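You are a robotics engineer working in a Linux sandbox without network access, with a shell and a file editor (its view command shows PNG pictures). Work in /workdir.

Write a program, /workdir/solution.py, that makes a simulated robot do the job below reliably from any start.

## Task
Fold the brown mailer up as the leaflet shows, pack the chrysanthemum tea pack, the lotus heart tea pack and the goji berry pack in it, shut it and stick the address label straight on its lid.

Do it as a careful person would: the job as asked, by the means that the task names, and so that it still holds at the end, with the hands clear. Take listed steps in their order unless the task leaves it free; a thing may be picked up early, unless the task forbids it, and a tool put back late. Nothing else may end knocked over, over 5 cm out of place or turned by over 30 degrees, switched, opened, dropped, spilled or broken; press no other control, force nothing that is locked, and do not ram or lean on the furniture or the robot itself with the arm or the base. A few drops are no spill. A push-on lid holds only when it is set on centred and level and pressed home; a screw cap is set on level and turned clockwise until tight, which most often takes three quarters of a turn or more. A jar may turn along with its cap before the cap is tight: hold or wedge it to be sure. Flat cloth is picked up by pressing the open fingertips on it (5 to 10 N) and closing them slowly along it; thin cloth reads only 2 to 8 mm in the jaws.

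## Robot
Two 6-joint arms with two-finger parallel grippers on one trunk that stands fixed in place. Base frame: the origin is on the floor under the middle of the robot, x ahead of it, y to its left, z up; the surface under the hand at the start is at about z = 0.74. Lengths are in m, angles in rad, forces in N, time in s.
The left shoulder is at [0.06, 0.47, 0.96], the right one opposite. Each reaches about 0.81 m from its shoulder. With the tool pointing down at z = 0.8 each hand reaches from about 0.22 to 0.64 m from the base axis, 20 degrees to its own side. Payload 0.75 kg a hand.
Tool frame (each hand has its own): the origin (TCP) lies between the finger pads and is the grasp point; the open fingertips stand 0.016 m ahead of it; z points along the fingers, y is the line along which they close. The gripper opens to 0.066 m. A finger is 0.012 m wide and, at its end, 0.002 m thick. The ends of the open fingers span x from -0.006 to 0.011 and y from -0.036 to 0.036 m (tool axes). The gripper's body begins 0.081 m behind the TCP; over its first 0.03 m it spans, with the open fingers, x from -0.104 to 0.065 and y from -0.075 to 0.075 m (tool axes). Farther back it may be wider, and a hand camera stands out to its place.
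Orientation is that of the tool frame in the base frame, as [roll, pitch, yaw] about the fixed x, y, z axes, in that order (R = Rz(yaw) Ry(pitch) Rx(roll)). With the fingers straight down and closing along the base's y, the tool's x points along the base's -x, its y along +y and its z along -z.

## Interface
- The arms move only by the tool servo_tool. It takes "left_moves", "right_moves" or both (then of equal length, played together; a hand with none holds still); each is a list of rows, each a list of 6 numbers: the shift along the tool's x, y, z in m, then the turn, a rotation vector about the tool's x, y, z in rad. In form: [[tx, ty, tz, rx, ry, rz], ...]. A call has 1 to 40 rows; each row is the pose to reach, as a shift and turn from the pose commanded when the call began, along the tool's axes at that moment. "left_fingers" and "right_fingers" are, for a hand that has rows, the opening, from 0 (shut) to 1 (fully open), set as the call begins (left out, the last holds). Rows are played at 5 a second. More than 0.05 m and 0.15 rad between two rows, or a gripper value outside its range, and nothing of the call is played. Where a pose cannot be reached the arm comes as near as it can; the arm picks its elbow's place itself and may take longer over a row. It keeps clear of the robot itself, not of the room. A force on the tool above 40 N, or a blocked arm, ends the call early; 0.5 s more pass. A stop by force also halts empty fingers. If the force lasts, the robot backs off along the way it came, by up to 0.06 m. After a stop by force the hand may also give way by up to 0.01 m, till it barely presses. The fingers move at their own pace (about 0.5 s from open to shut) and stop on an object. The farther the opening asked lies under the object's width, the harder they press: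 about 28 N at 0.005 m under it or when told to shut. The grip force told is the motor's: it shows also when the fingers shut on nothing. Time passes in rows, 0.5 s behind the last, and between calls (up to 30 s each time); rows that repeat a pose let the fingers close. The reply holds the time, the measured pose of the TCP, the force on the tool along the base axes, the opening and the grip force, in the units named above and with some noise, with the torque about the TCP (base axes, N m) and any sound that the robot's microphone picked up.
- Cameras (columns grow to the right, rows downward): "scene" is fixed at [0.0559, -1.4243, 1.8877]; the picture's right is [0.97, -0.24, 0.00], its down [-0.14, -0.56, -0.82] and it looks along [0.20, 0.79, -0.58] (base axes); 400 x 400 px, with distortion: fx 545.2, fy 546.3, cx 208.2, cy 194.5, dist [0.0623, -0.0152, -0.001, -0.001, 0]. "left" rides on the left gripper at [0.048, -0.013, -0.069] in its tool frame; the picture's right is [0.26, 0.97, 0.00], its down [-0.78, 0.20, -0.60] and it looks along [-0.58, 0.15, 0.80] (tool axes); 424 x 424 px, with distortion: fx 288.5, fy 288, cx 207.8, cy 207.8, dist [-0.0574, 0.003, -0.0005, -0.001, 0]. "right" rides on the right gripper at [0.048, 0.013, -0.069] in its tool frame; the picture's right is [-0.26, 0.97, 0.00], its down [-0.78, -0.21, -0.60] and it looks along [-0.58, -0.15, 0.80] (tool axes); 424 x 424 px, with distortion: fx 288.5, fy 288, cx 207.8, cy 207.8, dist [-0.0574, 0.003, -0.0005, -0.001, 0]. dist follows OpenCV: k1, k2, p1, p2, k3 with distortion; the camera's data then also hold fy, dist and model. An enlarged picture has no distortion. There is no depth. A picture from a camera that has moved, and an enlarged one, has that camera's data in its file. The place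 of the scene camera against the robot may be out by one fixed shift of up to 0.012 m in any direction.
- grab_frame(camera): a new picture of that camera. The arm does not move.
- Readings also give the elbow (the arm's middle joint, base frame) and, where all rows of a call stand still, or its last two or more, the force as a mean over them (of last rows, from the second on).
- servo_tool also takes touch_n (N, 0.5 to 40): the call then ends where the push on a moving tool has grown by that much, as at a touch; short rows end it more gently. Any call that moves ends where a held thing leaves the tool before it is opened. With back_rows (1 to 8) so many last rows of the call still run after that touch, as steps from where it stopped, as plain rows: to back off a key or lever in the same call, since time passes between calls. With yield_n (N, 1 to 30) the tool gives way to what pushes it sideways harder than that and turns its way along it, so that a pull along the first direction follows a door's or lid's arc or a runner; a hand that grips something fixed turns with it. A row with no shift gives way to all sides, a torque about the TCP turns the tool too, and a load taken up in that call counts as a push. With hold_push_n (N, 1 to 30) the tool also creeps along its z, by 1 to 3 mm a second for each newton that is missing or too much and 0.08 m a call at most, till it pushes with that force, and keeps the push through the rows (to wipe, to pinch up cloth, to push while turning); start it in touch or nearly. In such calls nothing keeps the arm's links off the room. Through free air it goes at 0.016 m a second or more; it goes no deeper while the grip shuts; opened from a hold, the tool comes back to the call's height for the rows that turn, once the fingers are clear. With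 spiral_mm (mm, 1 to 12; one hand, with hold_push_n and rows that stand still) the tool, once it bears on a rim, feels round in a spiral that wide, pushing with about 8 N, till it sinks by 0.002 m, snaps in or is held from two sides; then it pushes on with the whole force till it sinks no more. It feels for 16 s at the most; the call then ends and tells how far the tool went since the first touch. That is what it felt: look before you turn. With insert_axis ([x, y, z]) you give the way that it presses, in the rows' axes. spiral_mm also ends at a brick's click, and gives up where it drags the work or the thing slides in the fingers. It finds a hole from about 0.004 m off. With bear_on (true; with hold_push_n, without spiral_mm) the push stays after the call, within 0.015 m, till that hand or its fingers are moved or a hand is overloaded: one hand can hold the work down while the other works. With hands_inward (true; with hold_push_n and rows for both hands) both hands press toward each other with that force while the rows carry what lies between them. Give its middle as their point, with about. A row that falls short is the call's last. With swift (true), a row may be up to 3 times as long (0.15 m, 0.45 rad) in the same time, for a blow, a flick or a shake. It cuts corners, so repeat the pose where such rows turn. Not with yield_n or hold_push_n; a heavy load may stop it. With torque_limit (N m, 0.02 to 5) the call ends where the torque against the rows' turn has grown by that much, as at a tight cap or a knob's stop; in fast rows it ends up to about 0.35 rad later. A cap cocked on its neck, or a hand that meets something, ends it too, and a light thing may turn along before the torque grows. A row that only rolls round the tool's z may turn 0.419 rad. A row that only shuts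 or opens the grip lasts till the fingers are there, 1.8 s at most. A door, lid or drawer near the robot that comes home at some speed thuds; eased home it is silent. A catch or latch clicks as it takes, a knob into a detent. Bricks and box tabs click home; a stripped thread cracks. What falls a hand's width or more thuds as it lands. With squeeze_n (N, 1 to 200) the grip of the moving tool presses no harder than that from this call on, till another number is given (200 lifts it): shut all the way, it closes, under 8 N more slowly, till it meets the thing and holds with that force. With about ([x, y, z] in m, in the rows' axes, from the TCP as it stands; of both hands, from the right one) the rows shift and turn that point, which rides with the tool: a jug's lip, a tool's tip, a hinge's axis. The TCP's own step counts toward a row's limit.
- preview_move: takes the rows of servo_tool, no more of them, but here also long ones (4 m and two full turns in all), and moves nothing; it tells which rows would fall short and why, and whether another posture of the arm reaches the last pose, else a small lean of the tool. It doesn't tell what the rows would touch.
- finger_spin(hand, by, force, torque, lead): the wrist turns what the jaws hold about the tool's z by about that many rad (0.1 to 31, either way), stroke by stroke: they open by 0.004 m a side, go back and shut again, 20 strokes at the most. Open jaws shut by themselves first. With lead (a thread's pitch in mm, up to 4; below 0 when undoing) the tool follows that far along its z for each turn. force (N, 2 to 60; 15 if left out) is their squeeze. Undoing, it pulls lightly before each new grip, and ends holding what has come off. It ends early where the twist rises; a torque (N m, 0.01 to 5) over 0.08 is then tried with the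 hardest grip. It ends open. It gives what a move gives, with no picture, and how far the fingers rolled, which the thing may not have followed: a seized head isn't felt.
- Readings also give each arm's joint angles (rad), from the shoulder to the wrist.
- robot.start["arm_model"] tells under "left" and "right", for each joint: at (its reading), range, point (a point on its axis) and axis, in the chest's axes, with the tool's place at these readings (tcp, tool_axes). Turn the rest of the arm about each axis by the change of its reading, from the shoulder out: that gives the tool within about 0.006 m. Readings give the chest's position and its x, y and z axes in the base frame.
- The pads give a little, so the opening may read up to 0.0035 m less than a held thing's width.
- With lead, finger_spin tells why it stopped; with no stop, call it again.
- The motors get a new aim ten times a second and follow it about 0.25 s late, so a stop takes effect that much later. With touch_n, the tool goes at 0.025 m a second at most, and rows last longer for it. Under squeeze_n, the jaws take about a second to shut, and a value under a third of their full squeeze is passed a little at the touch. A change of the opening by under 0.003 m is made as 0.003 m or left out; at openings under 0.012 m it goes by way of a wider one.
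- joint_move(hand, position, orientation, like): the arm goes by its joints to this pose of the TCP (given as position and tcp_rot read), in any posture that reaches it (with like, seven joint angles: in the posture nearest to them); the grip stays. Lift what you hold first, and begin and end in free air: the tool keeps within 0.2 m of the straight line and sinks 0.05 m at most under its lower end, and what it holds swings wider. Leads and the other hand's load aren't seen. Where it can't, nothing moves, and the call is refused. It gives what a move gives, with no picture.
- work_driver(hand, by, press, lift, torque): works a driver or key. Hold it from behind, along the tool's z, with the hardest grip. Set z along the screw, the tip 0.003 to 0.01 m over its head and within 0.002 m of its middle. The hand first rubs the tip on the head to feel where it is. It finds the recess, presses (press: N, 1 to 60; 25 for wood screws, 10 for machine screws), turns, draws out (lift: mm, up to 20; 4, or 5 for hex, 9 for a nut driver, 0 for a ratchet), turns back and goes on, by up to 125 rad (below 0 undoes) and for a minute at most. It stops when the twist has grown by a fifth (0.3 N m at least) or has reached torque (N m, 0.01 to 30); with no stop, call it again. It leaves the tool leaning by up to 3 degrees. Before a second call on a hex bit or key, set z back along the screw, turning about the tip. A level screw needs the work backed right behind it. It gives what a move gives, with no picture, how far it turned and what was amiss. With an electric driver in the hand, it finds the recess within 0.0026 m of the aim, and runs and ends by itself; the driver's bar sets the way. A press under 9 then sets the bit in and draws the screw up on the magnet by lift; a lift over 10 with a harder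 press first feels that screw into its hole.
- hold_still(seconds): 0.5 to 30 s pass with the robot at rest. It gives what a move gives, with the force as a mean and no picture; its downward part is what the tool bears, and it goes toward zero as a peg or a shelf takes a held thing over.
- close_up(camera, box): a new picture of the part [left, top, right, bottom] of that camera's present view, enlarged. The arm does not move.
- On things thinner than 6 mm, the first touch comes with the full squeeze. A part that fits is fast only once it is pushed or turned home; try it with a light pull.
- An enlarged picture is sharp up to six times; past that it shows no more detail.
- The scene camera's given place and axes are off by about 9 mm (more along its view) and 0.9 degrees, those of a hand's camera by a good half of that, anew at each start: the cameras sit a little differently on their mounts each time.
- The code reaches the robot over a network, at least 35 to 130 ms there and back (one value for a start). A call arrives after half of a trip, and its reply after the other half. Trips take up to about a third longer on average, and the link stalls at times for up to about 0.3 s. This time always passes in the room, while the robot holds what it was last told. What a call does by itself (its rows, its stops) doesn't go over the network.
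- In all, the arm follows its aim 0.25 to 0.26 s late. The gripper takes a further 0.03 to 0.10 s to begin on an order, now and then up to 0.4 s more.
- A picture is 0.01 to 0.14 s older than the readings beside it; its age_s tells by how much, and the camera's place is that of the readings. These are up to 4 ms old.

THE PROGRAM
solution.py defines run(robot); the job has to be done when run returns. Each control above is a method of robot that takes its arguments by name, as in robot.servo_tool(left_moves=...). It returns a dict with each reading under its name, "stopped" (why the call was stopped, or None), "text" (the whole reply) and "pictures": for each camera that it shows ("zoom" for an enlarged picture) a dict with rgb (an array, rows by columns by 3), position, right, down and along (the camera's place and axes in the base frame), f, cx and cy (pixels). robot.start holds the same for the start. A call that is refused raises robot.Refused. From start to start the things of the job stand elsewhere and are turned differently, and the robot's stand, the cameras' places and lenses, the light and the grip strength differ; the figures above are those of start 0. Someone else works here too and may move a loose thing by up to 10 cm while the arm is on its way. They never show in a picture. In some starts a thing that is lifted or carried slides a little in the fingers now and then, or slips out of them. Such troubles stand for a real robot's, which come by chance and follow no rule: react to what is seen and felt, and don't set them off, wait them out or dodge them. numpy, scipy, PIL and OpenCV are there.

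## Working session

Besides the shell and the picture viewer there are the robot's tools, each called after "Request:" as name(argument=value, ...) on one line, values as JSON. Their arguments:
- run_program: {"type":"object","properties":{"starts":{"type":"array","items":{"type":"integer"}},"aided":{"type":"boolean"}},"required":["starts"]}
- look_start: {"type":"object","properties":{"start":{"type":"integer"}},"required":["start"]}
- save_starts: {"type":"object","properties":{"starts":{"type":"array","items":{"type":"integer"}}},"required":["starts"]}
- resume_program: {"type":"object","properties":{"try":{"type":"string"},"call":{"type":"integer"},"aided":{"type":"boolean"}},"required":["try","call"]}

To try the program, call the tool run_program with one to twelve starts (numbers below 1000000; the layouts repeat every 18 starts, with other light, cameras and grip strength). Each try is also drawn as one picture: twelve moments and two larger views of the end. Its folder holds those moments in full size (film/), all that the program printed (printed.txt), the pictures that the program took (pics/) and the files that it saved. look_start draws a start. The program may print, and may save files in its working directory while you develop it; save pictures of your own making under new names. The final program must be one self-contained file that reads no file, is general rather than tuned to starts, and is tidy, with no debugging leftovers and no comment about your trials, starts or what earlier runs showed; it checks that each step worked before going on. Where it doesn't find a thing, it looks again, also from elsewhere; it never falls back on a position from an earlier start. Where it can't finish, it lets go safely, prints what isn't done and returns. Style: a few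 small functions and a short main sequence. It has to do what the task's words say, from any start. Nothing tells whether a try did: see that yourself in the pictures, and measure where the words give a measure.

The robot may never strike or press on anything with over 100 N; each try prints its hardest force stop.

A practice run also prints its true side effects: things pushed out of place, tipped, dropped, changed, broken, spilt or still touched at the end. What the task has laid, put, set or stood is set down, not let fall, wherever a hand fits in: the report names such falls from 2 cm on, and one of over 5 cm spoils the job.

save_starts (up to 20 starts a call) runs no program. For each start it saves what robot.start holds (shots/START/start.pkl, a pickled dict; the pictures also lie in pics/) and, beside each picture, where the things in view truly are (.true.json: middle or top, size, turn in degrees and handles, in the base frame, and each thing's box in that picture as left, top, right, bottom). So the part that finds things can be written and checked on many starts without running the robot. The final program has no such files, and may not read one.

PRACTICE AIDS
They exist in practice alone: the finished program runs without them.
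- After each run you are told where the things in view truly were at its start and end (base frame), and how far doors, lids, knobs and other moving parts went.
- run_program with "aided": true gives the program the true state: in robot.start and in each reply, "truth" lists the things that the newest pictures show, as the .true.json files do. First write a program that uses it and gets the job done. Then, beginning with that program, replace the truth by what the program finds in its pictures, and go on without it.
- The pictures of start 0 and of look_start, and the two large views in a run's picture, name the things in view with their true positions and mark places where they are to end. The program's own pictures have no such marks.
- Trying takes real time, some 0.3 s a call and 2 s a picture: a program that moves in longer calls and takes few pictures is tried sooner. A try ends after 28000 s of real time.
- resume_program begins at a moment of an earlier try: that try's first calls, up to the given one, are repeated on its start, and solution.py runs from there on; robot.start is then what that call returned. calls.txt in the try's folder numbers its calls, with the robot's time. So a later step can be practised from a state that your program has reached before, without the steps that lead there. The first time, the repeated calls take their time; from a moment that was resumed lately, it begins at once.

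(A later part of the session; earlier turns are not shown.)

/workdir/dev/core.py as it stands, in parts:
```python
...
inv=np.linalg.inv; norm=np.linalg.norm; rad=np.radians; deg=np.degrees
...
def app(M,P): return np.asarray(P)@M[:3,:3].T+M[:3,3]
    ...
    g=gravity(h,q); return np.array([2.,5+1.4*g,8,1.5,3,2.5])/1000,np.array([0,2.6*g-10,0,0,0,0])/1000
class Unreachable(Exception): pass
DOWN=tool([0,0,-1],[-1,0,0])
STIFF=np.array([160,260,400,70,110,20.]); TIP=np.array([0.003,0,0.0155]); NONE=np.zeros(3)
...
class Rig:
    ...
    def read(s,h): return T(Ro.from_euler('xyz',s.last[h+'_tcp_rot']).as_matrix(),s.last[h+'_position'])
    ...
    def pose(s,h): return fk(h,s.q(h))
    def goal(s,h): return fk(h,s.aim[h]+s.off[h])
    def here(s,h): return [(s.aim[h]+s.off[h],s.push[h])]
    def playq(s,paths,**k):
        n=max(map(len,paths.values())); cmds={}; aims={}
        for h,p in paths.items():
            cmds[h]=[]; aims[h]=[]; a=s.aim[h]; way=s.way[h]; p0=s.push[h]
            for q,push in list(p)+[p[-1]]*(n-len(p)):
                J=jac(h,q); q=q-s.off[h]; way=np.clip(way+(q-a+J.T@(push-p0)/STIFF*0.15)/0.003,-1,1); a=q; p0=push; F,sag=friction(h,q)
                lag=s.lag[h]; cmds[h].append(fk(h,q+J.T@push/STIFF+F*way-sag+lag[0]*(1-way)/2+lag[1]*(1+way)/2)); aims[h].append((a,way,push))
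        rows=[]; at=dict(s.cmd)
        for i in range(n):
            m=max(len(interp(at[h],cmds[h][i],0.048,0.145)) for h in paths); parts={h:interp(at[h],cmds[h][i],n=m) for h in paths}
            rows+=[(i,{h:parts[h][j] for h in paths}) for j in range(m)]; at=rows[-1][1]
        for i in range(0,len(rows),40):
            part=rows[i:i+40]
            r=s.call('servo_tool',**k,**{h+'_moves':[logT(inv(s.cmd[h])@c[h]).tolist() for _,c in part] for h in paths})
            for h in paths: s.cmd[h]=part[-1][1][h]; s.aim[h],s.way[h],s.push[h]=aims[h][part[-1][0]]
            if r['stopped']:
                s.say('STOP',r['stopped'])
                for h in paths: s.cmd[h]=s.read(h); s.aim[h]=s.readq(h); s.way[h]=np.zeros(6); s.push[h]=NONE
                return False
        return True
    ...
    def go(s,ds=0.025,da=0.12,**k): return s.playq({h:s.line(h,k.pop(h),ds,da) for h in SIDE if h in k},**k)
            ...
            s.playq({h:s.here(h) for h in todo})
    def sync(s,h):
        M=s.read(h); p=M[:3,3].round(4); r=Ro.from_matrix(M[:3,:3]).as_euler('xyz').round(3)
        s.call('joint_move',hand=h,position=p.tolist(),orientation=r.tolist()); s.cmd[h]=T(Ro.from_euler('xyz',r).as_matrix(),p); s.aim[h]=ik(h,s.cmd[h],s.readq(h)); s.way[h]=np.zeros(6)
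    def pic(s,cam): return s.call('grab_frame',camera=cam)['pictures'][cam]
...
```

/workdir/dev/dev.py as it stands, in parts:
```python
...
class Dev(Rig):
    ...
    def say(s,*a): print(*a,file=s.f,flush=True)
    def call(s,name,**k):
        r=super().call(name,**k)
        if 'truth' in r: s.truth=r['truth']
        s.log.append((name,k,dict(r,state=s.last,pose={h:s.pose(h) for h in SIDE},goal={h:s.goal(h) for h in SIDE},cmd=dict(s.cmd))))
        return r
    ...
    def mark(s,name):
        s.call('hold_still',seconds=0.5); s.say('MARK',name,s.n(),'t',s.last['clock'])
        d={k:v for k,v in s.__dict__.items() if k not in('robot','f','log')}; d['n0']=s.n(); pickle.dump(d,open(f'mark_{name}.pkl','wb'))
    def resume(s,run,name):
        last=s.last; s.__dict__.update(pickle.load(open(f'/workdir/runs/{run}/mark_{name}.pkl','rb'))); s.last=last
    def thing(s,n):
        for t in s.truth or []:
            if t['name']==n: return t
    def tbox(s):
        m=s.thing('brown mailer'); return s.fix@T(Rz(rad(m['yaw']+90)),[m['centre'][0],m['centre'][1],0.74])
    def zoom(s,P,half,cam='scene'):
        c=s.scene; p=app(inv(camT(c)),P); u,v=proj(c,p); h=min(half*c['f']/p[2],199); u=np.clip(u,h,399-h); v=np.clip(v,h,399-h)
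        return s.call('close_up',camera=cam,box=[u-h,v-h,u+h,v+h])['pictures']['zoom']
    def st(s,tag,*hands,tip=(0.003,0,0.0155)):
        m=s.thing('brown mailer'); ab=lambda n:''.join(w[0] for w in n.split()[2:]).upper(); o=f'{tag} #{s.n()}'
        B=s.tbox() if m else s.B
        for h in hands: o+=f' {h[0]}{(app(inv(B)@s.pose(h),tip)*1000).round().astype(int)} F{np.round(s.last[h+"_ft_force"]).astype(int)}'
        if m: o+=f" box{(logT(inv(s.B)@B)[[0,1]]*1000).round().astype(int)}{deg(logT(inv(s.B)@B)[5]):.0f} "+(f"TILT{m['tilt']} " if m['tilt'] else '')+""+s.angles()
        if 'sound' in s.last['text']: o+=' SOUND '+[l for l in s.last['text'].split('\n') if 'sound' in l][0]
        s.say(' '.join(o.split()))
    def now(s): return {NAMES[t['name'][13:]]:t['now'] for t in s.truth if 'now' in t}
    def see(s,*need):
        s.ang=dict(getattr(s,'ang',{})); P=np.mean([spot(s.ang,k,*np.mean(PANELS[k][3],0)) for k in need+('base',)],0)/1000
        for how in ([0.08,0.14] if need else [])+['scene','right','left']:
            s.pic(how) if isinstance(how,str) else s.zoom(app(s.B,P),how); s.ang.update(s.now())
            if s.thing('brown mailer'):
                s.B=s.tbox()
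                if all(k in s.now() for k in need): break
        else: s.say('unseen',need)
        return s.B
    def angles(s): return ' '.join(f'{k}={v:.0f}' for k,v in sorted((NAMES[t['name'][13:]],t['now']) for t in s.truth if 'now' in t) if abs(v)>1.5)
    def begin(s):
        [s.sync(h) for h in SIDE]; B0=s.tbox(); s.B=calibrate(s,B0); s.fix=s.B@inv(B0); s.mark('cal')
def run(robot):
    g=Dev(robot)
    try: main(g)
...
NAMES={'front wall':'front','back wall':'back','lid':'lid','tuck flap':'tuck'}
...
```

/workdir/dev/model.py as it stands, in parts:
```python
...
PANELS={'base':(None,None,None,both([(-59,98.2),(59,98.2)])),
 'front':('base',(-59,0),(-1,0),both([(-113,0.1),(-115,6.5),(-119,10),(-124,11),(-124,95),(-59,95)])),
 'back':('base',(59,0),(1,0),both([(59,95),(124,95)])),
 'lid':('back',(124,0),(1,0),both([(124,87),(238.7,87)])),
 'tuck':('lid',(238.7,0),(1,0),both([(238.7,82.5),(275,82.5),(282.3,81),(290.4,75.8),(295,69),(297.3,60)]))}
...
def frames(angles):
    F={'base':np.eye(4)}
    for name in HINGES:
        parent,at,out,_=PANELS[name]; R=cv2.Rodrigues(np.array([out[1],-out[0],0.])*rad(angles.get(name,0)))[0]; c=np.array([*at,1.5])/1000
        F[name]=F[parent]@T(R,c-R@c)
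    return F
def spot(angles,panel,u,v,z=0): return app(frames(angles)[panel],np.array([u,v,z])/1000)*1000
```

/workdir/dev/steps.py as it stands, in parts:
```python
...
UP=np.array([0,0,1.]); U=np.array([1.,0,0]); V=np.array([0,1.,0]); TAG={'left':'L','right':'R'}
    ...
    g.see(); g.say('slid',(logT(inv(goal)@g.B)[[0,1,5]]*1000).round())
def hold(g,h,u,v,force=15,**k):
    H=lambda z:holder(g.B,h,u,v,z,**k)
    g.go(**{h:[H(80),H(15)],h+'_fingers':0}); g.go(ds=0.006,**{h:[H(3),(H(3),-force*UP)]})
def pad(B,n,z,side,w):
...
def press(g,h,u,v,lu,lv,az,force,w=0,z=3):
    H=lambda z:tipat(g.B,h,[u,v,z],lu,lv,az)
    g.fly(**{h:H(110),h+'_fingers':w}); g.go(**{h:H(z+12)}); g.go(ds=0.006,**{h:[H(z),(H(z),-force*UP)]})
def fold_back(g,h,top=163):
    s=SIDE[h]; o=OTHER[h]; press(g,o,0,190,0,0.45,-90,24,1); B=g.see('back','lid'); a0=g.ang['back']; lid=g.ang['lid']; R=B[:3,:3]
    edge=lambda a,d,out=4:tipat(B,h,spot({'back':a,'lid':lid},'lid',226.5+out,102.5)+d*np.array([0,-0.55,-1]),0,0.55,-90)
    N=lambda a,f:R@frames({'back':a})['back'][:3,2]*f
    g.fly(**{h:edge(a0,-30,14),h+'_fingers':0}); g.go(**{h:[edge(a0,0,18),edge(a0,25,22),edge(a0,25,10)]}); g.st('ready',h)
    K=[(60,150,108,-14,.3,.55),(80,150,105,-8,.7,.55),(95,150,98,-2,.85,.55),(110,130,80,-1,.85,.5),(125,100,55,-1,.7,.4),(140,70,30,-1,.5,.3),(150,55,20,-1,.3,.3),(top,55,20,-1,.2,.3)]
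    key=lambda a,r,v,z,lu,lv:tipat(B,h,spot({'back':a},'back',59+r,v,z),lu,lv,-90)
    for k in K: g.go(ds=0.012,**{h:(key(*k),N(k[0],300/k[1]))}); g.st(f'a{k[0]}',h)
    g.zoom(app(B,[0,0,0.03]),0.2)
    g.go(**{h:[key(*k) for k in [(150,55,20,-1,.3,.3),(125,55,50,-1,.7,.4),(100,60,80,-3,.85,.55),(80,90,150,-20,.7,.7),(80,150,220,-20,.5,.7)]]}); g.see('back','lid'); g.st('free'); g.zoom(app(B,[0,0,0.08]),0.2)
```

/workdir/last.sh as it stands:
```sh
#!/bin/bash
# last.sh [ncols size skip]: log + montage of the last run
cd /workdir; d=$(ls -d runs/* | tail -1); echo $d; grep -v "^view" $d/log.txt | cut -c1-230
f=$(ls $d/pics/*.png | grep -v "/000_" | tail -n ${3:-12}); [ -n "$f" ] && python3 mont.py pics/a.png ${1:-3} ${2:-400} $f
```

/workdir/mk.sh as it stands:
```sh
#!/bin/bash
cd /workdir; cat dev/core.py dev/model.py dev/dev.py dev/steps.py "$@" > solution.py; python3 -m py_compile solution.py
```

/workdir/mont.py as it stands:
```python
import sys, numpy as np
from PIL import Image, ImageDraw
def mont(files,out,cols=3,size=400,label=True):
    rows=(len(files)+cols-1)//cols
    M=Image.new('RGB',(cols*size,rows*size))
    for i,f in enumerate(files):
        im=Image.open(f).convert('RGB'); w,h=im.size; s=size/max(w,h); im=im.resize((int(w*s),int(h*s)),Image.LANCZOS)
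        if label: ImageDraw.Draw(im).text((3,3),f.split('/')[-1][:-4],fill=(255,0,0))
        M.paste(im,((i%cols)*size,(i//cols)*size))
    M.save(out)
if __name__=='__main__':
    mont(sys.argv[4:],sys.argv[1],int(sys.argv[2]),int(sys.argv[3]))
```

View /workdir/pics/a.png

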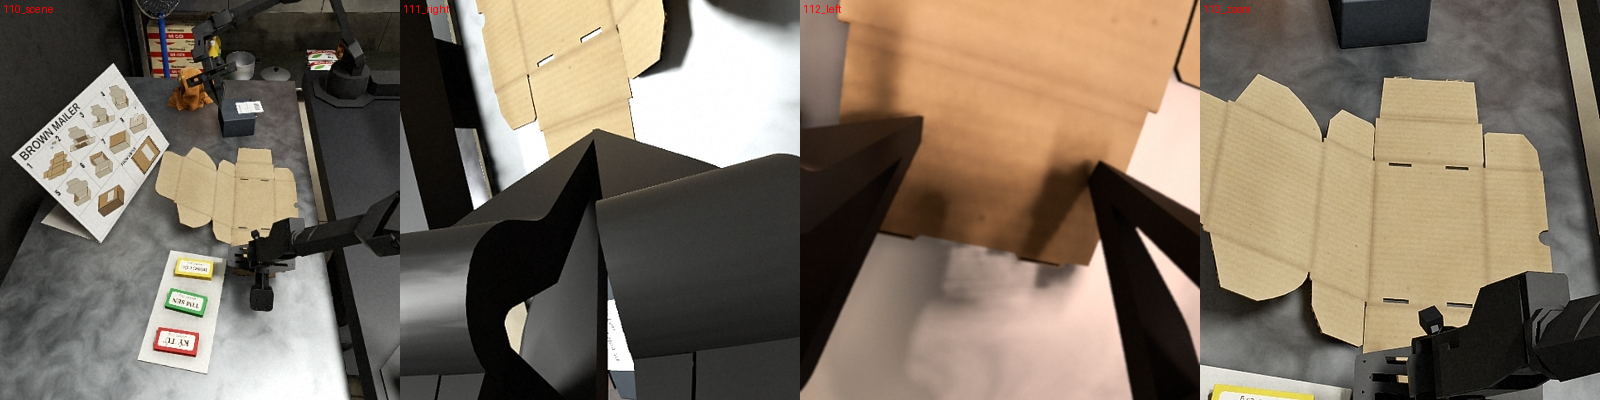

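```bash
cd /workdir; python3 - <<'E'
s=open('dev/core.py').read()
s=s.replace("""s.way[h]=np.zeros(6); s.push[h]=NONE
                return False""","""s.way[h]=np.zeros(6); s.push[h]=NONE
                raise Stopped(r['stopped'])""").replace("class Unreachable(Exception): pass","class Unreachable(Exception): pass\nclass Stopped(Exception): pass")
s=s.replace("    def sync(s,h):","""    def ease(s,*hands):
        for h in hands: s.way[h]=np.zeros(6)
        s.playq({h:s.here(h) for h in hands})
    def sync(s,h):""")
open('dev/core.py','w').write(s)
s=open('dev/dev.py').read()
a=s.index("    def see("); b=s.index("    def angles(")
s=s[:a]+'''    def see(s,*need):
        s.ang=dict(getattr(s,'ang',{})); mid=lambda k:app(s.B,spot(s.ang,k,*np.mean(PANELS[k][3],0))/1000); got=set()
        tries=[(k,d) for d in (0.03,0.07) for k in need+('base',)]+[(None,c) for c in ('scene','right','left')]
        for k,how in tries:
            if k in got: continue
            s.pic(how) if k is None else s.zoom(mid(k),how)
            s.ang.update(s.now()); got|=set(s.now())
            if s.thing('brown mailer'): s.B=s.tbox(); got.add('base')
            if got>=set(need+('base',)): break
        else: s.say('unseen',set(need+('base',))-got)
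        return s.B
    def watch(s,*ks):
        s.zoom(app(s.B,np.mean([spot(s.ang,k,*np.mean(PANELS[k][3],0)) for k in ks],0)/1000),0.05)
'''+s[b:]
s=s.replace("    def now(s): return {NAMES[t['name'][13:]]:t['now'] for t in s.truth if 'now' in t}","    def now(s): return {NAMES[t['name'][13:]]:t['now'] for t in s.truth or [] if 'now' in t}")
open('dev/dev.py','w').write(s)
s=open('dev/steps.py').read()
s=s.replace("g.go(ds=0.006,**{h:[H(z),(H(z),-force*UP)]})","g.go(ds=0.006,**{h:[H(z),(H(z),-force*UP)]}); g.ease(h); g.st('held',h)")
s=s.replace("g.go(ds=0.006,**{h:[H(3),(H(3),-force*UP)]})","g.go(ds=0.006,**{h:[H(3),(H(3),-force*UP)]}); g.ease(h)")
s=s.replace("g.st(f'a{k[0]}',h)","g.st(f'a{k[0]}',h,o)")
open('dev/steps.py','w').write(s)
E
cat > dev/e.py <<'E'
def main(g):
    g.resume('023_start3','B'); fold_back(g,'right'); g.mark('back')
E
./mk.sh dev/e.py
```

```text
(no output)
```

Request:
resume_program(try="023_start3", call=65, aided=true)

```text
start 3: the program ran to its end; ended at 96 s after 3 calls; force stops 1, the hardest at 45 N; side effects: tp box left inner is still touched; picture: runs/024_start3/film.png
truly, at the start (base frame, m): brown mailer middle [0.328, -0.001, 0.741], turned -94.0 degrees; chrysanthemum tea pack middle [0.521, 0.203, 0.756], turned -4.0 degrees; brown mailer inside top [0.332, -0.001, 0.743], turned -94.0 degrees; lotus heart tea pack middle [0.532, 0.29, 0.756], turned -11.0 degrees; goji berry pack middle [0.543, 0.378, 0.756], turned -5.0 degrees; address label middle [0.382, -0.39, 0.815], turned -79.0 degrees; brown mailer left inner wall middle [0.34, 0.201, 0.742], turned to -0.0 degrees (shut 90.0, open 0.0); brown mailer left wall top middle [0.338, 0.165, 0.742], turned to -0.0 degrees (shut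 90.0, open 0.0); brown mailer left outer wall middle [0.336, 0.13, 0.741], turned to 0.0 degrees (shut 90.0, open 0.0); brown mailer right front ear middle [0.23, -0.117, 0.741], turned to -0.0 degrees (shut 90.0, open 0.0); brown mailer right outer wall middle [0.32, -0.132, 0.741], turned to 0.0 degrees (shut 90.0, open 0.0); brown mailer front wall middle [0.237, 0.005, 0.741], turned to 0.0 degrees (shut 90.0, open 0.0); brown mailer right wall top middle [0.318, -0.168, 0.741], turned to -0.0 degrees (shut 90.0, open 0.0); brown mailer left back ear middle [0.425, 0.114, 0.741], turned to 0.0 degrees (shut 90.0, open 0.0); brown mailer left front ear middle [0.245, 0.125, 0.741], turned to -0.0 degrees (shut 90.0, open 0.0); brown mailer right inner wall middle [0.316, -0.203, 0.741], turned to -0.0 degrees (shut 90.0, open 0.0)
truly, at the end (base frame, m): brown mailer middle [0.367, -0.028, 0.742], turned -91.0 degrees; chrysanthemum tea pack middle [0.521, 0.203, 0.756], turned -4.0 degrees; brown mailer inside top [0.371, -0.029, 0.743], turned -91.0 degrees; lotus heart tea pack middle [0.532, 0.29, 0.756], turned -11.0 degrees; goji berry pack middle [0.543, 0.378, 0.756], turned -5.0 degrees; address label middle [0.382, -0.39, 0.815], turned -79.0 degrees; brown mailer left inner wall middle [0.372, 0.174, 0.741], turned to 0.2 degrees (shut 90.0, open 0.0); brown mailer left wall top middle [0.371, 0.138, 0.742], turned to -0.2 degrees (shut 90.0, open 0.0); brown mailer left outer wall middle [0.37, 0.102, 0.742], turned to 0.0 degrees (shut 90.0, open 0.0); brown mailer left front ear middle [0.28, 0.095, 0.742], turned to 0.0 degrees (shut 90.0, open 0.0); brown mailer left back ear middle [0.455, 0.091, 0.759], turned to -0.0 degrees (shut 90.0,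 open 0.0); brown mailer right lid wing middle [0.526, -0.144, 0.809], turned to 1.3 degrees (shut 90.0, open 0.0); brown mailer left lid wing middle [0.532, 0.078, 0.808], turned to 0.0 degrees (shut 90.0, open 0.0); tea board middle [0.532, 0.29, 0.744], turned -7.0 degrees; brown mailer right back ear middle [0.449, -0.152, 0.759], turned to -0.0 degrees (shut 90.0, open 0.0); brown mailer front wall middle [0.276, -0.026, 0.742], turned to 0.4 degrees (shut 90.0, open 0.0)
truly, parts that move: brown mailer left inner wall turns from 90 (shut) to 0 (open) degrees: -0 at the start, -0 to 0.2 on the way, 0.2 at the end; brown mailer left wall top turns from 90 (shut) to 0 (open) degrees: -0 at the start, -0.2 to -0 on the way, -0.2 at the end; brown mailer left outer wall turns from 90 (shut) to 0 (open) degrees: 0 at the start, 0 to 0.1 on the way, 0 at the end; brown mailer right front ear turns from 90 (shut) to 0 (open) degrees: -0 at the start, -0 to -0 on the way, 0 at the end; brown mailer right outer wall turns from 90 (shut) to 0 (open) degrees: 0 at the start, 0 to 0 on the way, 0 at the end; brown mailer front wall turns from 90 (shut) to 0 (open) degrees: 0 at the start, 0 to 0.4 on the way, 0.4 at the end; brown mailer right wall top turns from 90 (shut) to 0 (open) degrees: -0 at the start, -0 to -0 on the way, -0 at the end; brown mailer left back ear turns from 90 (shut) to 0 (open) degrees: 0 at the start, 0 to 0 on the way, -0 at the end
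```

```bash
cd /workdir; ./last.sh 4 400 4
```

```text
runs/024_start3
STOP stopped in row 6 (left hand): the force on the tool passed its limit at 45 N (the readings are from after the stop); the commanded pose is now the measured one
Traceback (most recent call last):
  File "solution.py", line 312, in run
    try: main(g)
         ~~~~^^^
  File "solution.py", line 385, in main
    g.resume('023_start3','B'); fold_back(g,'right'); g.mark('back')
                                ~~~~~~~~~^^^^^^^^^^^
  File "solution.py", line 375, in fold_back
    s=SIDE[h]; o=OTHER[h]; press(g,o,0,190,0,0.45,-90,24,1); B=g.see('back','lid'); a0=g.ang['back']; lid=g.ang['lid']; R=B[:3,:3]
                           ~~~~~^^^^^^^^^^^^^^^^^^^^^^^^^^^
  File "solution.py", line 373, in press
    g.fly(**{h:H(110),h+'_fingers':w}); g.go(**{h:H(z+12)}); g.go(ds=0.006,**{h:[H(z),(H(z),-force*UP)]}); g.ease(h); g.st('held',h)
                                                             ~~~~^^^^^^^^^^^^^^^^^^^^^^^^^^^^^^^^^^^^^^^^
  File "solution.py", line 104, in go
    def go(s,ds=0.025,da=0.12,**k): return s.playq({h:s.line(h,k.pop(h),ds,da) for h in SIDE if h in k},**k)
                                           ~~~~~~~^^^^^^^^^^^^^^^^^^^^^^^^^^^^^^^^^^^^^^^^^^^^^^^^^^^^^^^^^^
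  File "solution.py", line 84, in playq
    raise Stopped(r['stopped'])
<run_path>.Stopped: stopped in row 6 (left hand): the force on the tool passed its limit at 45 N (the readings are from after the stop); the commanded pose is now the measured one
ls: cannot access 'runs/024_start3/pics/*.png': No such file or directory
```

```bash
cd /workdir; python3 - <<'E'
s=open('dev/steps.py').read()
s=s.replace("g.go(ds=0.006,**{h:[H(z),(H(z),-force*UP)]}); g.ease(h); g.st('held',h)","g.go(ds=0.006,**{h:[H(z+2),(H(z+2),-6*UP)]}); bear(g,h,force); g.st('held',h)")
s=s.replace("g.go(ds=0.006,**{h:[H(3),(H(3),-force*UP)]}); g.ease(h)","g.go(ds=0.006,**{h:[H(5),(H(5),-6*UP)]}); bear(g,h,force+5)")
s=s.replace("def hold(","""def bear(g,h,force):
    for _ in range(6):
        short=force-g.last[h+'_ft_force'][2]; g.say('bear',round(short))
        if abs(short)<3: break
        g.go(**{h:(g.goal(h),g.push[h]-np.clip(0.7*short,-8,10)*UP)})
def hold(""")
s=s.replace("press(g,o,0,190,0,0.45,-90,24,1)","press(g,o,0,190,0,0.45,-90,27,1)")
open('dev/steps.py','w').write(s)
E
./mk.sh dev/e.py
```

```text
(no output)
```

Request:
resume_program(try="023_start3", call=65, aided=true)

```text
start 3: the program ran to its end; ended at 119 s after 33 calls; force stops 0; side effects: tp box left inner is still touched; picture: runs/025_start3/film.png
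truly, at the start (base frame, m): brown mailer middle [0.328, -0.001, 0.741], turned -94.0 degrees; chrysanthemum tea pack middle [0.521, 0.203, 0.756], turned -4.0 degrees; brown mailer inside top [0.332, -0.001, 0.743], turned -94.0 degrees; lotus heart tea pack middle [0.532, 0.29, 0.756], turned -11.0 degrees; goji berry pack middle [0.543, 0.378, 0.756], turned -5.0 degrees; address label middle [0.382, -0.39, 0.815], turned -79.0 degrees; brown mailer left inner wall middle [0.34, 0.201, 0.742], turned to -0.0 degrees (shut 90.0, open 0.0); brown mailer left wall top middle [0.338, 0.165, 0.742], turned to -0.0 degrees (shut 90.0, open 0.0); brown mailer left outer wall middle [0.336, 0.13, 0.741], turned to 0.0 degrees (shut 90.0, open 0.0); brown mailer right front ear middle [0.23, -0.117, 0.741], turned to -0.0 degrees (shut 90.0, open 0.0); brown mailer right outer wall middle [0.32, -0.132, 0.741], turned to 0.0 degrees (shut 90.0, open 0.0); brown mailer front wall middle [0.237, 0.005, 0.741], turned to 0.0 degrees (shut 90.0, open 0.0); brown mailer right wall top middle [0.318, -0.168, 0.741], turned to -0.0 degrees (shut 90.0, open 0.0); brown mailer left back ear middle [0.425, 0.114, 0.741], turned to 0.0 degrees (shut 90.0, open 0.0); brown mailer left front ear middle [0.245, 0.125, 0.741], turned to -0.0 degrees (shut 90.0, open 0.0); brown mailer right inner wall middle [0.316, -0.203, 0.741], turned to -0.0 degrees (shut 90.0, open 0.0)
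truly, at the end (base frame, m): brown mailer middle [0.366, -0.029, 0.742], turned -92.0 degrees; chrysanthemum tea pack middle [0.521, 0.203, 0.756], turned -4.0 degrees; brown mailer inside top [0.37, -0.029, 0.743], turned -92.0 degrees; lotus heart tea pack middle [0.532, 0.29, 0.756], turned -11.0 degrees; goji berry pack middle [0.543, 0.378, 0.756], turned -5.0 degrees; address label middle [0.382, -0.39, 0.815], turned -79.0 degrees; brown mailer left inner wall middle [0.373, 0.173, 0.741], turned to 0.5 degrees (shut 90.0, open 0.0); brown mailer left wall top middle [0.371, 0.138, 0.741], turned to -0.1 degrees (shut 90.0, open 0.0); brown mailer left outer wall middle [0.37, 0.102, 0.742], turned to -0.5 degrees (shut 90.0, open 0.0); brown mailer left back ear middle [0.439, 0.09, 0.772], turned to -0.9 degrees (shut 90.0, open 0.0); brown mailer left front ear middle [0.28, 0.095, 0.742], turned to 0.6 degrees (shut 90.0, open 0.0); brown mailer right lid wing middle [0.457, -0.143, 0.859], turned to 1.4 degrees (shut 90.0, open 0.0); brown mailer left lid wing middle [0.465, 0.079, 0.859], turned to 0.0 degrees (shut 90.0, open 0.0); brown mailer right back ear middle [0.43, -0.152, 0.771], turned to -0.2 degrees (shut 90.0, open 0.0); label feeder middle [0.422, -0.383, 0.777], turned -79.0 degrees; brown mailer right inner wall middle [0.359, -0.231, 0.742], turned to -0.0 degrees (shut 90.0, open 0.0)
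truly, parts that move: brown mailer left inner wall turns from 90 (shut) to 0 (open) degrees: -0 at the start, -0 to 0.7 on the way, 0.5 at the end; brown mailer left wall top turns from 90 (shut) to 0 (open) degrees: -0 at the start, -0.3 to 0.3 on the way, -0.1 at the end; brown mailer left outer wall turns from 90 (shut) to 0 (open) degrees: 0 at the start, -1.4 to 0.5 on the way, -0.5 at the end; brown mailer right front ear turns from 90 (shut) to 0 (open) degrees: -0 at the start, -0 to -0 on the way, -0 at the end; brown mailer right outer wall turns from 90 (shut) to 0 (open) degrees: 0 at the start, 0 to 0.3 on the way, 0 at the end; brown mailer front wall turns from 90 (shut) to 0 (open) degrees: 0 at the start, 0 to 0.4 on the way, 0.4 at the end; brown mailer right wall top turns from 90 (shut) to 0 (open) degrees: -0 at the start, -0 to -0 on the way, -0 at the end; brown mailer left back ear turns from 90 (shut) to 0 (open) degrees: 0 at the start, -10.5 to 0 on the way, -0.9 at the end
```

```bash
cd /workdir; ./last.sh 4 400 4
```

```text
runs/025_start3
bear 8
bear 4
bear 0
held #70 l[ -3 194 5] F[-4 6 27] box[ 1 -3]0
unseen {'lid', 'back'}
ready #79 r[213 -87 73] F[13 4 0] box[0 0]-1 back=34
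a60 #80 r[ 151 -104 126] F[11 5 0] l[ -5 194 5] F[-2 3 29] box[-1 0]-1 back=56 lid=2
a80 #81 r[ 96 -103 147] F[-8 -5 1] l[ -5 194 5] F[-2 2 29] box[-1 0]-1 lid=4 wingR=3
a95 #82 r[ 52 -97 148] F[11 4 -2] l[ -5 194 5] F[-3 3 28] box[-1 0]-1 lid=5 wingR=3
a110 #83 r[ 20 -80 123] F[9 5 0] l[ -5 194 5] F[-3 3 30] box[-1 0]-1 back=107 lid=5
a125 #84 r[ 6 -55 85] F[2 0 4] l[ -5 194 5] F[-3 2 28] box[-1 0]-1 back=123 lid=5
a140 #85 r[ 10 -31 50] F[-5 -8 8] l[ -5 194 5] F[-3 3 28] box[-1 0]-1 back=138 bearL=-2 bearR=-2 lid=4
a150 #86 r[ 19 -20 40] F[6 0 7] l[ -5 194 5] F[-3 2 29] box[-1 0]-1 back=140 bearL=-6 bearR=-6
a163 #87 r[ 19 -19 37] F[ 6 0 12] l[ -5 194 5] F[-3 2 28] box[-1 0]-1 back=142 bearL=-10 bearR=-10
unseen {'lid', 'back'}
free #96 box[0 0]0
MARK back 98 t 119.2
```

```bash
cd /workdir; grep -E "^(a1|pressed|free)" runs/021_start3/log.txt; python3 - <<'E'
s=open('dev/dev.py').read()
s=s.replace("    def now(s): return {NAMES[t['name'][13:]]:t['now'] for t in s.truth or [] if 'now' in t}","""    def now(s):
        A={NAMES[t['name'][13:]]:t['now'] for t in s.truth or [] if 'now' in t}; C={NAMES[t['name'][13:]]:t['centre'] for t in s.truth or [] if 'now' in t}
        B=inv(s.fix)@(s.tbox() if s.thing('brown mailer') else s.B); free=[k for k in ('back','lid','front','outerL','outerR') if k not in A and any(PANELS[c][0]==k for c in A)]
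        if 'lid' in free and 'back' not in A and 'back' not in free: free.append('back')
        if free:
            mid=lambda k:(np.min(PANELS[k][3],0)+np.max(PANELS[k][3],0))/2; old=getattr(s,'ang',{})
            def res(x): F=frames({**old,**A,**dict(zip(free,x))}); return np.concatenate([app(B@F[k],np.r_[mid(k),1.5]/1000)-C[k] for k in A])*1000
            from scipy.optimize import least_squares
            A.update(zip(free,least_squares(res,[old.get(k,0)+1. for k in free]).x.round(0)))
        return A""")
s=s.replace("sorted((NAMES[t['name'][13:]],t['now']) for t in s.truth if 'now' in t)","sorted(s.now().items())")
s=s.replace("for d in (0.03,0.07) for k","for d in (0.07,0.15) for k")
open('dev/dev.py','w').write(s)
s=open('dev/steps.py').read()
s=s.replace("""    g.zoom(app(B,[0,0,0.03]),0.2)
    g.go(**{h:[key(*k) for k in [(150""","""    sink(g,h,B,spot({'back':top},'back',59+55,0,-1)[2])
    g.go(**{h:[key(*k) for k in [(150""")
s=s.replace("def hold(","""def sink(g,h,B,z,limit=30):
    for _ in range(8):
        left=app(inv(B)@g.pose(h),TIP)[2]*1000-z; g.st('sink',h)
        if left<1.5 or g.last[h+'_ft_force'][2]>limit: break
        g.go(**{h:(g.goal(h),g.push[h]-min(5,1+left*0.5)*UP)})
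def hold(""")
s=s.replace("(150,55,20,-1,.3,.3),(top,55,20,-1,.2,.3)]","(150,57,20,-1,.3,.3),(top,57,20,-1,.2,.3)]").replace("59+55,0,-1","59+57,0,-1")
s=s.replace("for k in K: g.go(ds=0.012,**{h:(key(*k),N(k[0],300/k[1]))}); g.st(f'a{k[0]}',h,o)","g.go(ds=0.012,**{h:[(key(*k),N(k[0],(300+400*(k[0]>140))/k[1])) for k in K]})")
open('dev/steps.py','w').write(s)
E
./mk.sh dev/e.py
```

```text
a100 #111 r[-52 -37 55] F[-8 -4 1] box[0 0]0 back=23 front=102
a125 #112 r[-28 -41 45] F[-3 0 3] box[0 0]0 back=23 front=130
a150 #113 r[-18 -32 35] F[-13 -4 14] box[0 0]0 back=23 fearL=-16 fearR=-16 front=143
a170 #114 r[-13 -26 27] F[-13 -3 20] box[0 0]0 back=23 fearL=-48 fearR=-48 front=154
a180 #115 r[-10 -27 20] F[-15 -4 23] box[0 0]0 back=23 fearL=-79 fearR=-79 front=162
pressed #116 r[-10 -25 20] F[-14 -3 26] box[0 0]0 back=23 fearL=-79 fearR=-79 front=162
free #119 box[0 0]0 back=23 fearL=-40 fearR=-40 front=88
```

Request:
resume_program(try="023_start3", call=65, aided=true)

```text
start 3: the program ran to its end; ended at 118 s after 16 calls; force stops 0; side effects: tp box left inner is still touched; picture: runs/026_start3/film.png
truly, at the start (base frame, m): brown mailer middle [0.328, -0.001, 0.741], turned -94.0 degrees; chrysanthemum tea pack middle [0.521, 0.203, 0.756], turned -4.0 degrees; brown mailer inside top [0.332, -0.001, 0.743], turned -94.0 degrees; lotus heart tea pack middle [0.532, 0.29, 0.756], turned -11.0 degrees; goji berry pack middle [0.543, 0.378, 0.756], turned -5.0 degrees; address label middle [0.382, -0.39, 0.815], turned -79.0 degrees; brown mailer left inner wall middle [0.34, 0.201, 0.742], turned to -0.0 degrees (shut 90.0, open 0.0); brown mailer left wall top middle [0.338, 0.165, 0.742], turned to -0.0 degrees (shut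 90.0, open 0.0); brown mailer left outer wall middle [0.336, 0.13, 0.741], turned to 0.0 degrees (shut 90.0, open 0.0); brown mailer right front ear middle [0.23, -0.117, 0.741], turned to -0.0 degrees (shut 90.0, open 0.0); brown mailer right outer wall middle [0.32, -0.132, 0.741], turned to 0.0 degrees (shut 90.0, open 0.0); brown mailer front wall middle [0.237, 0.005, 0.741], turned to 0.0 degrees (shut 90.0, open 0.0); brown mailer right wall top middle [0.318, -0.168, 0.741], turned to -0.0 degrees (shut 90.0, open 0.0); brown mailer left back ear middle [0.425, 0.114, 0.741], turned to 0.0 degrees (shut 90.0, open 0.0); brown mailer left front ear middle [0.245, 0.125, 0.741], turned to -0.0 degrees (shut 90.0, open 0.0); brown mailer right inner wall middle [0.316, -0.203, 0.741], turned to -0.0 degrees (shut 90.0, open 0.0)
truly, at the end (base frame, m): brown mailer middle [0.366, -0.029, 0.742], turned -92.0 degrees; chrysanthemum tea pack middle [0.521, 0.203, 0.756], turned -4.0 degrees; brown mailer inside top [0.37, -0.029, 0.743], turned -92.0 degrees; lotus heart tea pack middle [0.532, 0.29, 0.756], turned -11.0 degrees; goji berry pack middle [0.543, 0.378, 0.756], turned -5.0 degrees; address label middle [0.382, -0.39, 0.815], turned -79.0 degrees; brown mailer left inner wall middle [0.372, 0.173, 0.741], turned to 0.4 degrees (shut 90.0, open 0.0); brown mailer left outer wall middle [0.37, 0.102, 0.742], turned to -0.6 degrees (shut 90.0, open 0.0); brown mailer left back ear middle [0.44, 0.088, 0.772], turned to -17.3 degrees (shut 90.0, open 0.0); brown mailer right lid wing middle [0.434, -0.143, 0.864], turned to 1.3 degrees (shut 90.0, open 0.0); brown mailer left lid wing middle [0.442, 0.079, 0.864], turned to 0.0 degrees (shut 90.0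, open 0.0); brown mailer right back ear middle [0.431, -0.152, 0.772], turned to -16.0 degrees (shut 90.0, open 0.0); label feeder middle [0.422, -0.383, 0.777], turned -79.0 degrees; brown mailer right inner wall middle [0.359, -0.231, 0.742], turned to 0.0 degrees (shut 90.0, open 0.0); tea board middle [0.532, 0.29, 0.744], turned -7.0 degrees; brown mailer right wall top middle [0.36, -0.196, 0.742], turned to 0.0 degrees (shut 90.0, open 0.0)
truly, parts that move: brown mailer left inner wall turns from 90 (shut) to 0 (open) degrees: -0 at the start, -0 to 0.4 on the way, 0.4 at the end; brown mailer left wall top turns from 90 (shut) to 0 (open) degrees: -0 at the start, -0.3 to 0.1 on the way, 0.1 at the end; brown mailer left outer wall turns from 90 (shut) to 0 (open) degrees: 0 at the start, -0.6 to 0 on the way, -0.6 at the end; brown mailer right front ear turns from 90 (shut) to 0 (open) degrees: -0 at the start, -0 to -0 on the way, -0 at the end; brown mailer right outer wall turns from 90 (shut) to 0 (open) degrees: 0 at the start, 0 to 0 on the way, 0 at the end; brown mailer front wall turns from 90 (shut) to 0 (open) degrees: 0 at the start, 0 to 0.4 on the way, 0.4 at the end; brown mailer right wall top turns from 90 (shut) to 0 (open) degrees: -0 at the start, -0 to -0 on the way, 0 at the end; brown mailer left back ear turns from 90 (shut) to 0 (open) degrees: 0 at the start, -32.2 to 0 on the way, -17.3 at the end
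```

```bash
cd /workdir; ./last.sh 4 400 4
```

```text
runs/026_start3
bear 10
bear 2
held #69 l[ -6 194 5] F[-7 6 25] box[ 1 -3]-1 back=34 lid=-2
ready #72 r[213 -91 70] F[12 4 -1] box[-1 0]0 back=34
sink #73 r[ 16 -19 38] F[ 7 -3 18] box[-1 0]0 back=142 bearL=-9 bearR=-9
sink #74 r[ 15 -19 36] F[ 6 -1 19] box[-1 0]0 back=144 bearL=-15 bearR=-15
sink #75 r[ 14 -19 35] F[ 2 -5 24] box[-1 0]0 back=147 bearL=-20 bearR=-20
sink #76 r[ 13 -19 33] F[ 5 -2 30] box[-1 0]0 back=149 bearL=-26 bearR=-26
sink #77 r[ 12 -20 31] F[ 4 -1 35] box[-1 0]0 back=151 bearL=-32 bearR=-32
free #79 box[0 0]0 back=84 bearL=-17 bearR=-16 front=2
MARK back 81 t 118.3
```

```bash
cd /workdir; python3 - <<'E'
s=open('dev/steps.py').read()
s=s.replace("""    sink(g,h,B,spot({'back':top},'back',59+57,0,-1)[2])
""","""    for t in (0.5,5,15,30,30):
        g.call('hold_still',seconds=t); g.st(f'dwell {t}',h)
        g.go(**{h:[key(*k) for k in [(125,57,50,-1,.7,.4),(100,57,80,-3,.85,.55),(75,57,80,-3,1.2,.55)]]}); g.call('hold_still',seconds=1); g.st('rest',h)
        g.go(ds=0.012,**{h:[key(100,57,80,-3,.85,.55),key(125,57,50,-1,.7,.4),(key(top,57,20,-1,.3,.3),N(top,7))]}); g.st('again',h)
""").replace("(140,70,30,-1,.5,.3),(150,57,20,-1,.3,.3),(top,57,20,-1,.2,.3)]","(135,70,30,-1,.5,.3),(top,57,20,-1,.3,.3)]").replace("top=163","top=140")
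open('dev/tmp_steps.py','w').write(s[s.index('def fold_back'):])
E
./mk.sh dev/tmp_steps.py dev/e.py
```

```text
(no output)
```

Request:
resume_program(try="023_start3", call=65, aided=true)

```text
start 3: the program ran to its end; ended at 110 s after 9 calls; force stops 0; side effects: tp box back is still touched; tp box left inner is still touched; picture: runs/027_start3/film.png
truly, at the start (base frame, m): brown mailer middle [0.328, -0.001, 0.741], turned -94.0 degrees; chrysanthemum tea pack middle [0.521, 0.203, 0.756], turned -4.0 degrees; brown mailer inside top [0.332, -0.001, 0.743], turned -94.0 degrees; lotus heart tea pack middle [0.532, 0.29, 0.756], turned -11.0 degrees; goji berry pack middle [0.543, 0.378, 0.756], turned -5.0 degrees; address label middle [0.382, -0.39, 0.815], turned -79.0 degrees; brown mailer left inner wall middle [0.34, 0.201, 0.742], turned to -0.0 degrees (shut 90.0, open 0.0); brown mailer left wall top middle [0.338, 0.165, 0.742], turned to -0.0 degrees (shut 90.0, open 0.0); brown mailer left outer wall middle [0.336, 0.13, 0.741], turned to 0.0 degrees (shut 90.0, open 0.0); brown mailer right front ear middle [0.23, -0.117, 0.741], turned to -0.0 degrees (shut 90.0, open 0.0); brown mailer right outer wall middle [0.32, -0.132, 0.741], turned to 0.0 degrees (shut 90.0, open 0.0); brown mailer front wall middle [0.237, 0.005, 0.741], turned to 0.0 degrees (shut 90.0, open 0.0); brown mailer right wall top middle [0.318, -0.168, 0.741], turned to -0.0 degrees (shut 90.0, open 0.0); brown mailer left back ear middle [0.425, 0.114, 0.741], turned to 0.0 degrees (shut 90.0, open 0.0); brown mailer left front ear middle [0.245, 0.125, 0.741], turned to -0.0 degrees (shut 90.0, open 0.0); brown mailer right inner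 wall middle [0.316, -0.203, 0.741], turned to -0.0 degrees (shut 90.0, open 0.0)
truly, at the end (base frame, m): brown mailer middle [0.366, -0.029, 0.741], turned -92.0 degrees; chrysanthemum tea pack middle [0.521, 0.203, 0.756], turned -4.0 degrees; brown mailer inside top [0.37, -0.029, 0.743], turned -92.0 degrees; lotus heart tea pack middle [0.532, 0.29, 0.756], turned -11.0 degrees; goji berry pack middle [0.543, 0.378, 0.756], turned -5.0 degrees; brown mailer left inner wall middle [0.372, 0.173, 0.741], turned to 0.3 degrees (shut 90.0, open 0.0); brown mailer back wall middle [0.401, -0.03, 0.764], turned to 136.8 degrees (shut 90.0, open 0.0); brown mailer lid middle [0.334, -0.028, 0.824], turned to 1.3 degrees (shut 90.0, open 0.0); brown mailer left outer wall middle [0.37, 0.102, 0.741], turned to 0.0 degrees (shut 90.0, open 0.0); brown mailer left back ear middle [0.407, 0.091, 0.764], turned to -3.1 degrees (shut 90.0, open 0.0); brown mailer right back ear middle [0.399, -0.151, 0.764], turned to -3.1 degrees (shut 90.0, open 0.0); brown mailer right lid wing middle [0.33, -0.139, 0.824], turned to 1.3 degrees (shut 90.0, open 0.0); brown mailer left lid wing middle [0.338, 0.084, 0.825], turned to 0.0 degrees (shut 90.0, open 0.0); brown mailer right outer wall middle [0.361, -0.159, 0.741], turned to 0.0 degrees (shut 90.0, open 0.0); brown mailer front wall middle [0.274, -0.026, 0.742], turned to 0.3 degrees (shut 90.0, open 0.0); brown mailer tuck flap middle [0.27, -0.025, 0.882], turned to -0.2 degrees (shut 90.0, open 0.0)
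truly, parts that move: brown mailer left inner wall turns from 90 (shut) to 0 (open) degrees: -0 at the start, -0 to 0.3 on the way, 0.3 at the end; brown mailer left wall top turns from 90 (shut) to 0 (open) degrees: -0 at the start, -0.3 to -0 on the way, -0.3 at the end; brown mailer left outer wall turns from 90 (shut) to 0 (open) degrees: 0 at the start, 0 to 0 on the way, 0 at the end; brown mailer right front ear turns from 90 (shut) to 0 (open) degrees: -0 at the start, -0 to -0 on the way, -0 at the end; brown mailer right outer wall turns from 90 (shut) to 0 (open) degrees: 0 at the start, 0 to 0 on the way, 0 at the end; brown mailer front wall turns from 90 (shut) to 0 (open) degrees: 0 at the start, 0 to 0.4 on the way, 0.3 at the end; brown mailer right wall top turns from 90 (shut) to 0 (open) degrees: -0 at the start, -0 to -0 on the way, -0 at the end; brown mailer left back ear turns from 90 (shut) to 0 (open) degrees: 0 at the start, -3.1 to 0 on the way, -3.1 at the end
```

```bash
cd /workdir; ./last.sh 4 400 4
```

```text
runs/027_start3
bear 10
bear 0
held #69 l[ -4 194 5] F[-7 6 27] box[ 1 -2]0 back=34 lid=-2
ready #72 r[214 -89 69] F[12 3 -1] box[-1 0]-1 back=34
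dwell 0.5 #74 r[ 19 -18 42] F[8 3 3] box[-1 -1]-1 back=137 bearL=-3 bearR=-3
Traceback (most recent call last):
  File "solution.py", line 321, in run
    try: main(g)
         ~~~~^^^
  File "solution.py", line 417, in main
    g.resume('023_start3','B'); fold_back(g,'right'); g.mark('back')
                                ~~~~~~~~~^^^^^^^^^^^
  File "solution.py", line 413, in fold_back
    g.go(**{h:[key(*k) for k in [(125,57,50,-1,.7,.4),(100,57,80,-3,.85,.55),(75,57,80,-3,1.2,.55)]]}); g.call('hold_still',seconds=1); g.st('rest',h)
    ~~~~^^^^^^^^^^^^^^^^^^^^^^^^^^^^^^^^^^^^^^^^^^^^^^^^^^^^^^^^^^^^^^^^^^^^^^^^^^^^^^^^^^^^^^^^^^^^^^
  File "solution.py", line 104, in go
    def go(s,ds=0.025,da=0.12,**k): return s.playq({h:s.line(h,k.pop(h),ds,da) for h in SIDE if h in k},**k)
                                                      ~~~~~~^^^^^^^^^^^^^^^^^^
  File "solution.py", line 92, in line
    if q is None or not okq(q-s.off[h],0.0): raise Unreachable(f'{h} {M[:3,3]} {q}')
                                             ^^^^^^^^^^^^^^^^^^^^^^^^^^^^^^^^^^^^^^^
<run_path>.Unreachable: right [ 0.449 -0.112  0.806] [0.502 1.236 0.553 0.714 1.833 2.239]
```

```bash
cd /workdir; python3 - <<'E'
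s=open('dev/tmp_steps.py').read()
s=s.replace("[(125,57,50,-1,.7,.4),(100,57,80,-3,.85,.55),(75,57,80,-3,1.2,.55)]","[(125,100,55,-1,.7,.4),(95,150,98,-2,.85,.55),(66,150,108,-12,.4,.55)]").replace("[key(100,57,80,-3,.85,.55),key(125,57,50,-1,.7,.4),(key(top,57,20,-1,.3,.3),N(top,7))]","[(key(*k),N(k[0],300/k[1])) for k in K[1:]]")
open('dev/tmp_steps.py','w').write(s)
E
./mk.sh dev/tmp_steps.py dev/e.py
```

```text
(no output)
```

Request:
resume_program(try="023_start3", call=65, aided=true)

```text
start 3: the program ran to its end; ended at 245 s after 32 calls; force stops 0; side effects: tp box left inner is still touched; picture: runs/028_start3/film.png
truly, at the start (base frame, m): brown mailer middle [0.328, -0.001, 0.741], turned -94.0 degrees; chrysanthemum tea pack middle [0.521, 0.203, 0.756], turned -4.0 degrees; brown mailer inside top [0.332, -0.001, 0.743], turned -94.0 degrees; lotus heart tea pack middle [0.532, 0.29, 0.756], turned -11.0 degrees; goji berry pack middle [0.543, 0.378, 0.756], turned -5.0 degrees; address label middle [0.382, -0.39, 0.815], turned -79.0 degrees; brown mailer left inner wall middle [0.34, 0.201, 0.742], turned to -0.0 degrees (shut 90.0, open 0.0); brown mailer left wall top middle [0.338, 0.165, 0.742], turned to -0.0 degrees (shut 90.0, open 0.0); brown mailer left outer wall middle [0.336, 0.13, 0.741], turned to 0.0 degrees (shut 90.0, open 0.0); brown mailer right front ear middle [0.23, -0.117, 0.741], turned to -0.0 degrees (shut 90.0, open 0.0); brown mailer right outer wall middle [0.32, -0.132, 0.741], turned to 0.0 degrees (shut 90.0, open 0.0); brown mailer front wall middle [0.237, 0.005, 0.741], turned to 0.0 degrees (shut 90.0, open 0.0); brown mailer right wall top middle [0.318, -0.168, 0.741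], turned to -0.0 degrees (shut 90.0, open 0.0); brown mailer left back ear middle [0.425, 0.114, 0.741], turned to 0.0 degrees (shut 90.0, open 0.0); brown mailer left front ear middle [0.245, 0.125, 0.741], turned to -0.0 degrees (shut 90.0, open 0.0); brown mailer right inner wall middle [0.316, -0.203, 0.741], turned to -0.0 degrees (shut 90.0, open 0.0)
truly, at the end (base frame, m): brown mailer middle [0.361, -0.03, 0.742], turned -93.0 degrees; chrysanthemum tea pack middle [0.521, 0.203, 0.756], turned -4.0 degrees; brown mailer inside top [0.365, -0.03, 0.743], turned -93.0 degrees; lotus heart tea pack middle [0.532, 0.29, 0.756], turned -11.0 degrees; goji berry pack middle [0.543, 0.378, 0.756], turned -5.0 degrees; address label middle [0.382, -0.39, 0.815], turned -79.0 degrees; brown mailer left inner wall middle [0.372, 0.172, 0.741], turned to 0.4 degrees (shut 90.0, open 0.0); brown mailer left outer wall middle [0.368, 0.101, 0.742], turned to -0.3 degrees (shut 90.0, open 0.0); brown mailer left back ear middle [0.433, 0.087, 0.772], turned to -1.3 degrees (shut 90.0, open 0.0); brown mailer right lid wing middle [0.437, -0.146, 0.862], turned to 1.3 degrees (shut 90.0, open 0.0); brown mailer left lid wing middle [0.451, 0.076, 0.862], turned to 0.0 degrees (shut 90.0, open 0.0); brown mailer right back ear middle [0.419, -0.155, 0.772], turned to -1.3 degrees (shut 90.0, open 0.0); label feeder middle [0.422, -0.383, 0.777], turned -79.0 degrees; brown mailer right inner wall middle [0.349, -0.232, 0.742], turned to -0.0 degrees (shut 90.0, open 0.0); tea board middle [0.532, 0.29, 0.744], turned -7.0 degrees; brown mailer right wall top middle [0.351, -0.197, 0.742], turned to 0.0 degrees (shut 90.0, open 0.0)
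truly, parts that move: brown mailer left inner wall turns from 90 (shut) to 0 (open) degrees: -0 at the start, -0 to 0.4 on the way, 0.4 at the end; brown mailer left wall top turns from 90 (shut) to 0 (open) degrees: -0 at the start, -0.3 to 0.2 on the way, -0.2 at the end; brown mailer left outer wall turns from 90 (shut) to 0 (open) degrees: 0 at the start, -0.7 to 0 on the way, -0.3 at the end; brown mailer right front ear turns from 90 (shut) to 0 (open) degrees: -0 at the start, -0 to -0 on the way, -0 at the end; brown mailer right outer wall turns from 90 (shut) to 0 (open) degrees: 0 at the start, 0 to 0 on the way, 0 at the end; brown mailer front wall turns from 90 (shut) to 0 (open) degrees: 0 at the start, 0 to 0.4 on the way, 0.4 at the end; brown mailer right wall top turns from 90 (shut) to 0 (open) degrees: -0 at the start, -0 to -0 on the way, 0 at the end; brown mailer left back ear turns from 90 (shut) to 0 (open) degrees: 0 at the start, -4.5 to 0 on the way, -1.3 at the end
```

```bash
cd /workdir; ./last.sh 4 400 4
```

```text
runs/028_start3
bear 11
bear -2
held #69 l[ -6 194 5] F[-4 2 28] box[ 1 -3]-1 back=34 lid=-2
ready #72 r[212 -91 70] F[12 4 -1] box[-1 0]0 back=34
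dwell 0.5 #74 r[ 19 -20 43] F[7 4 3] box[-1 0]0 back=137 bearL=-4 bearR=-4
rest #76 r[ 138 -108 133] F[-9 -4 0] box[-3 0]0 back=69 front=2
again #77 r[ 19 -20 43] F[7 4 4] box[-3 0]0 back=138 bearL=-4 bearR=-4
dwell 5 #78 r[ 18 -20 43] F[7 2 1] box[-3 0]0 back=138 bearL=-4 bearR=-4
rest #80 r[ 141 -106 132] F[-9 -4 0] box[-4 0]-1 back=78 front=2
again #81 r[ 21 -17 41] F[7 4 3] box[-4 -1]-1 back=137 bearL=-3 bearR=-3
dwell 15 #82 r[ 21 -17 41] F[4 2 0] box[-4 -1]-1 back=136 bearL=-4 bearR=-4
rest #84 r[ 141 -106 131] F[-10 -3 0] box[-5 -1]-1 back=78 front=2
again #85 r[ 22 -17 41] F[7 4 2] box[-5 -1]-1 back=137 bearL=-3 bearR=-3
dwell 30 #86 r[ 21 -17 42] F[3 0 0] box[-5 -1]-1 back=136 bearL=-3 bearR=-3
rest #88 r[ 143 -105 131] F[-8 -4 0] box[-6 -1]-1 back=79 front=2
again #89 r[ 21 -18 41] F[8 4 2] box[-6 -1]-1 back=137 bearL=-3 bearR=-3
dwell 30 #90 r[ 21 -17 42] F[3 0 0] box[-6 -1]-1 back=136 bearL=-3 bearR=-3
rest #92 r[ 143 -106 133] F[-7 -3 0] box[-6 -1]-1 back=79 front=2
again #93 r[ 22 -19 40] F[7 4 3] box[-6 -1]-1 back=136 bearL=-2 bearR=-2
free #95 box[0 0]-0 back=79 lid=-2
MARK back 97 t 244.9
```

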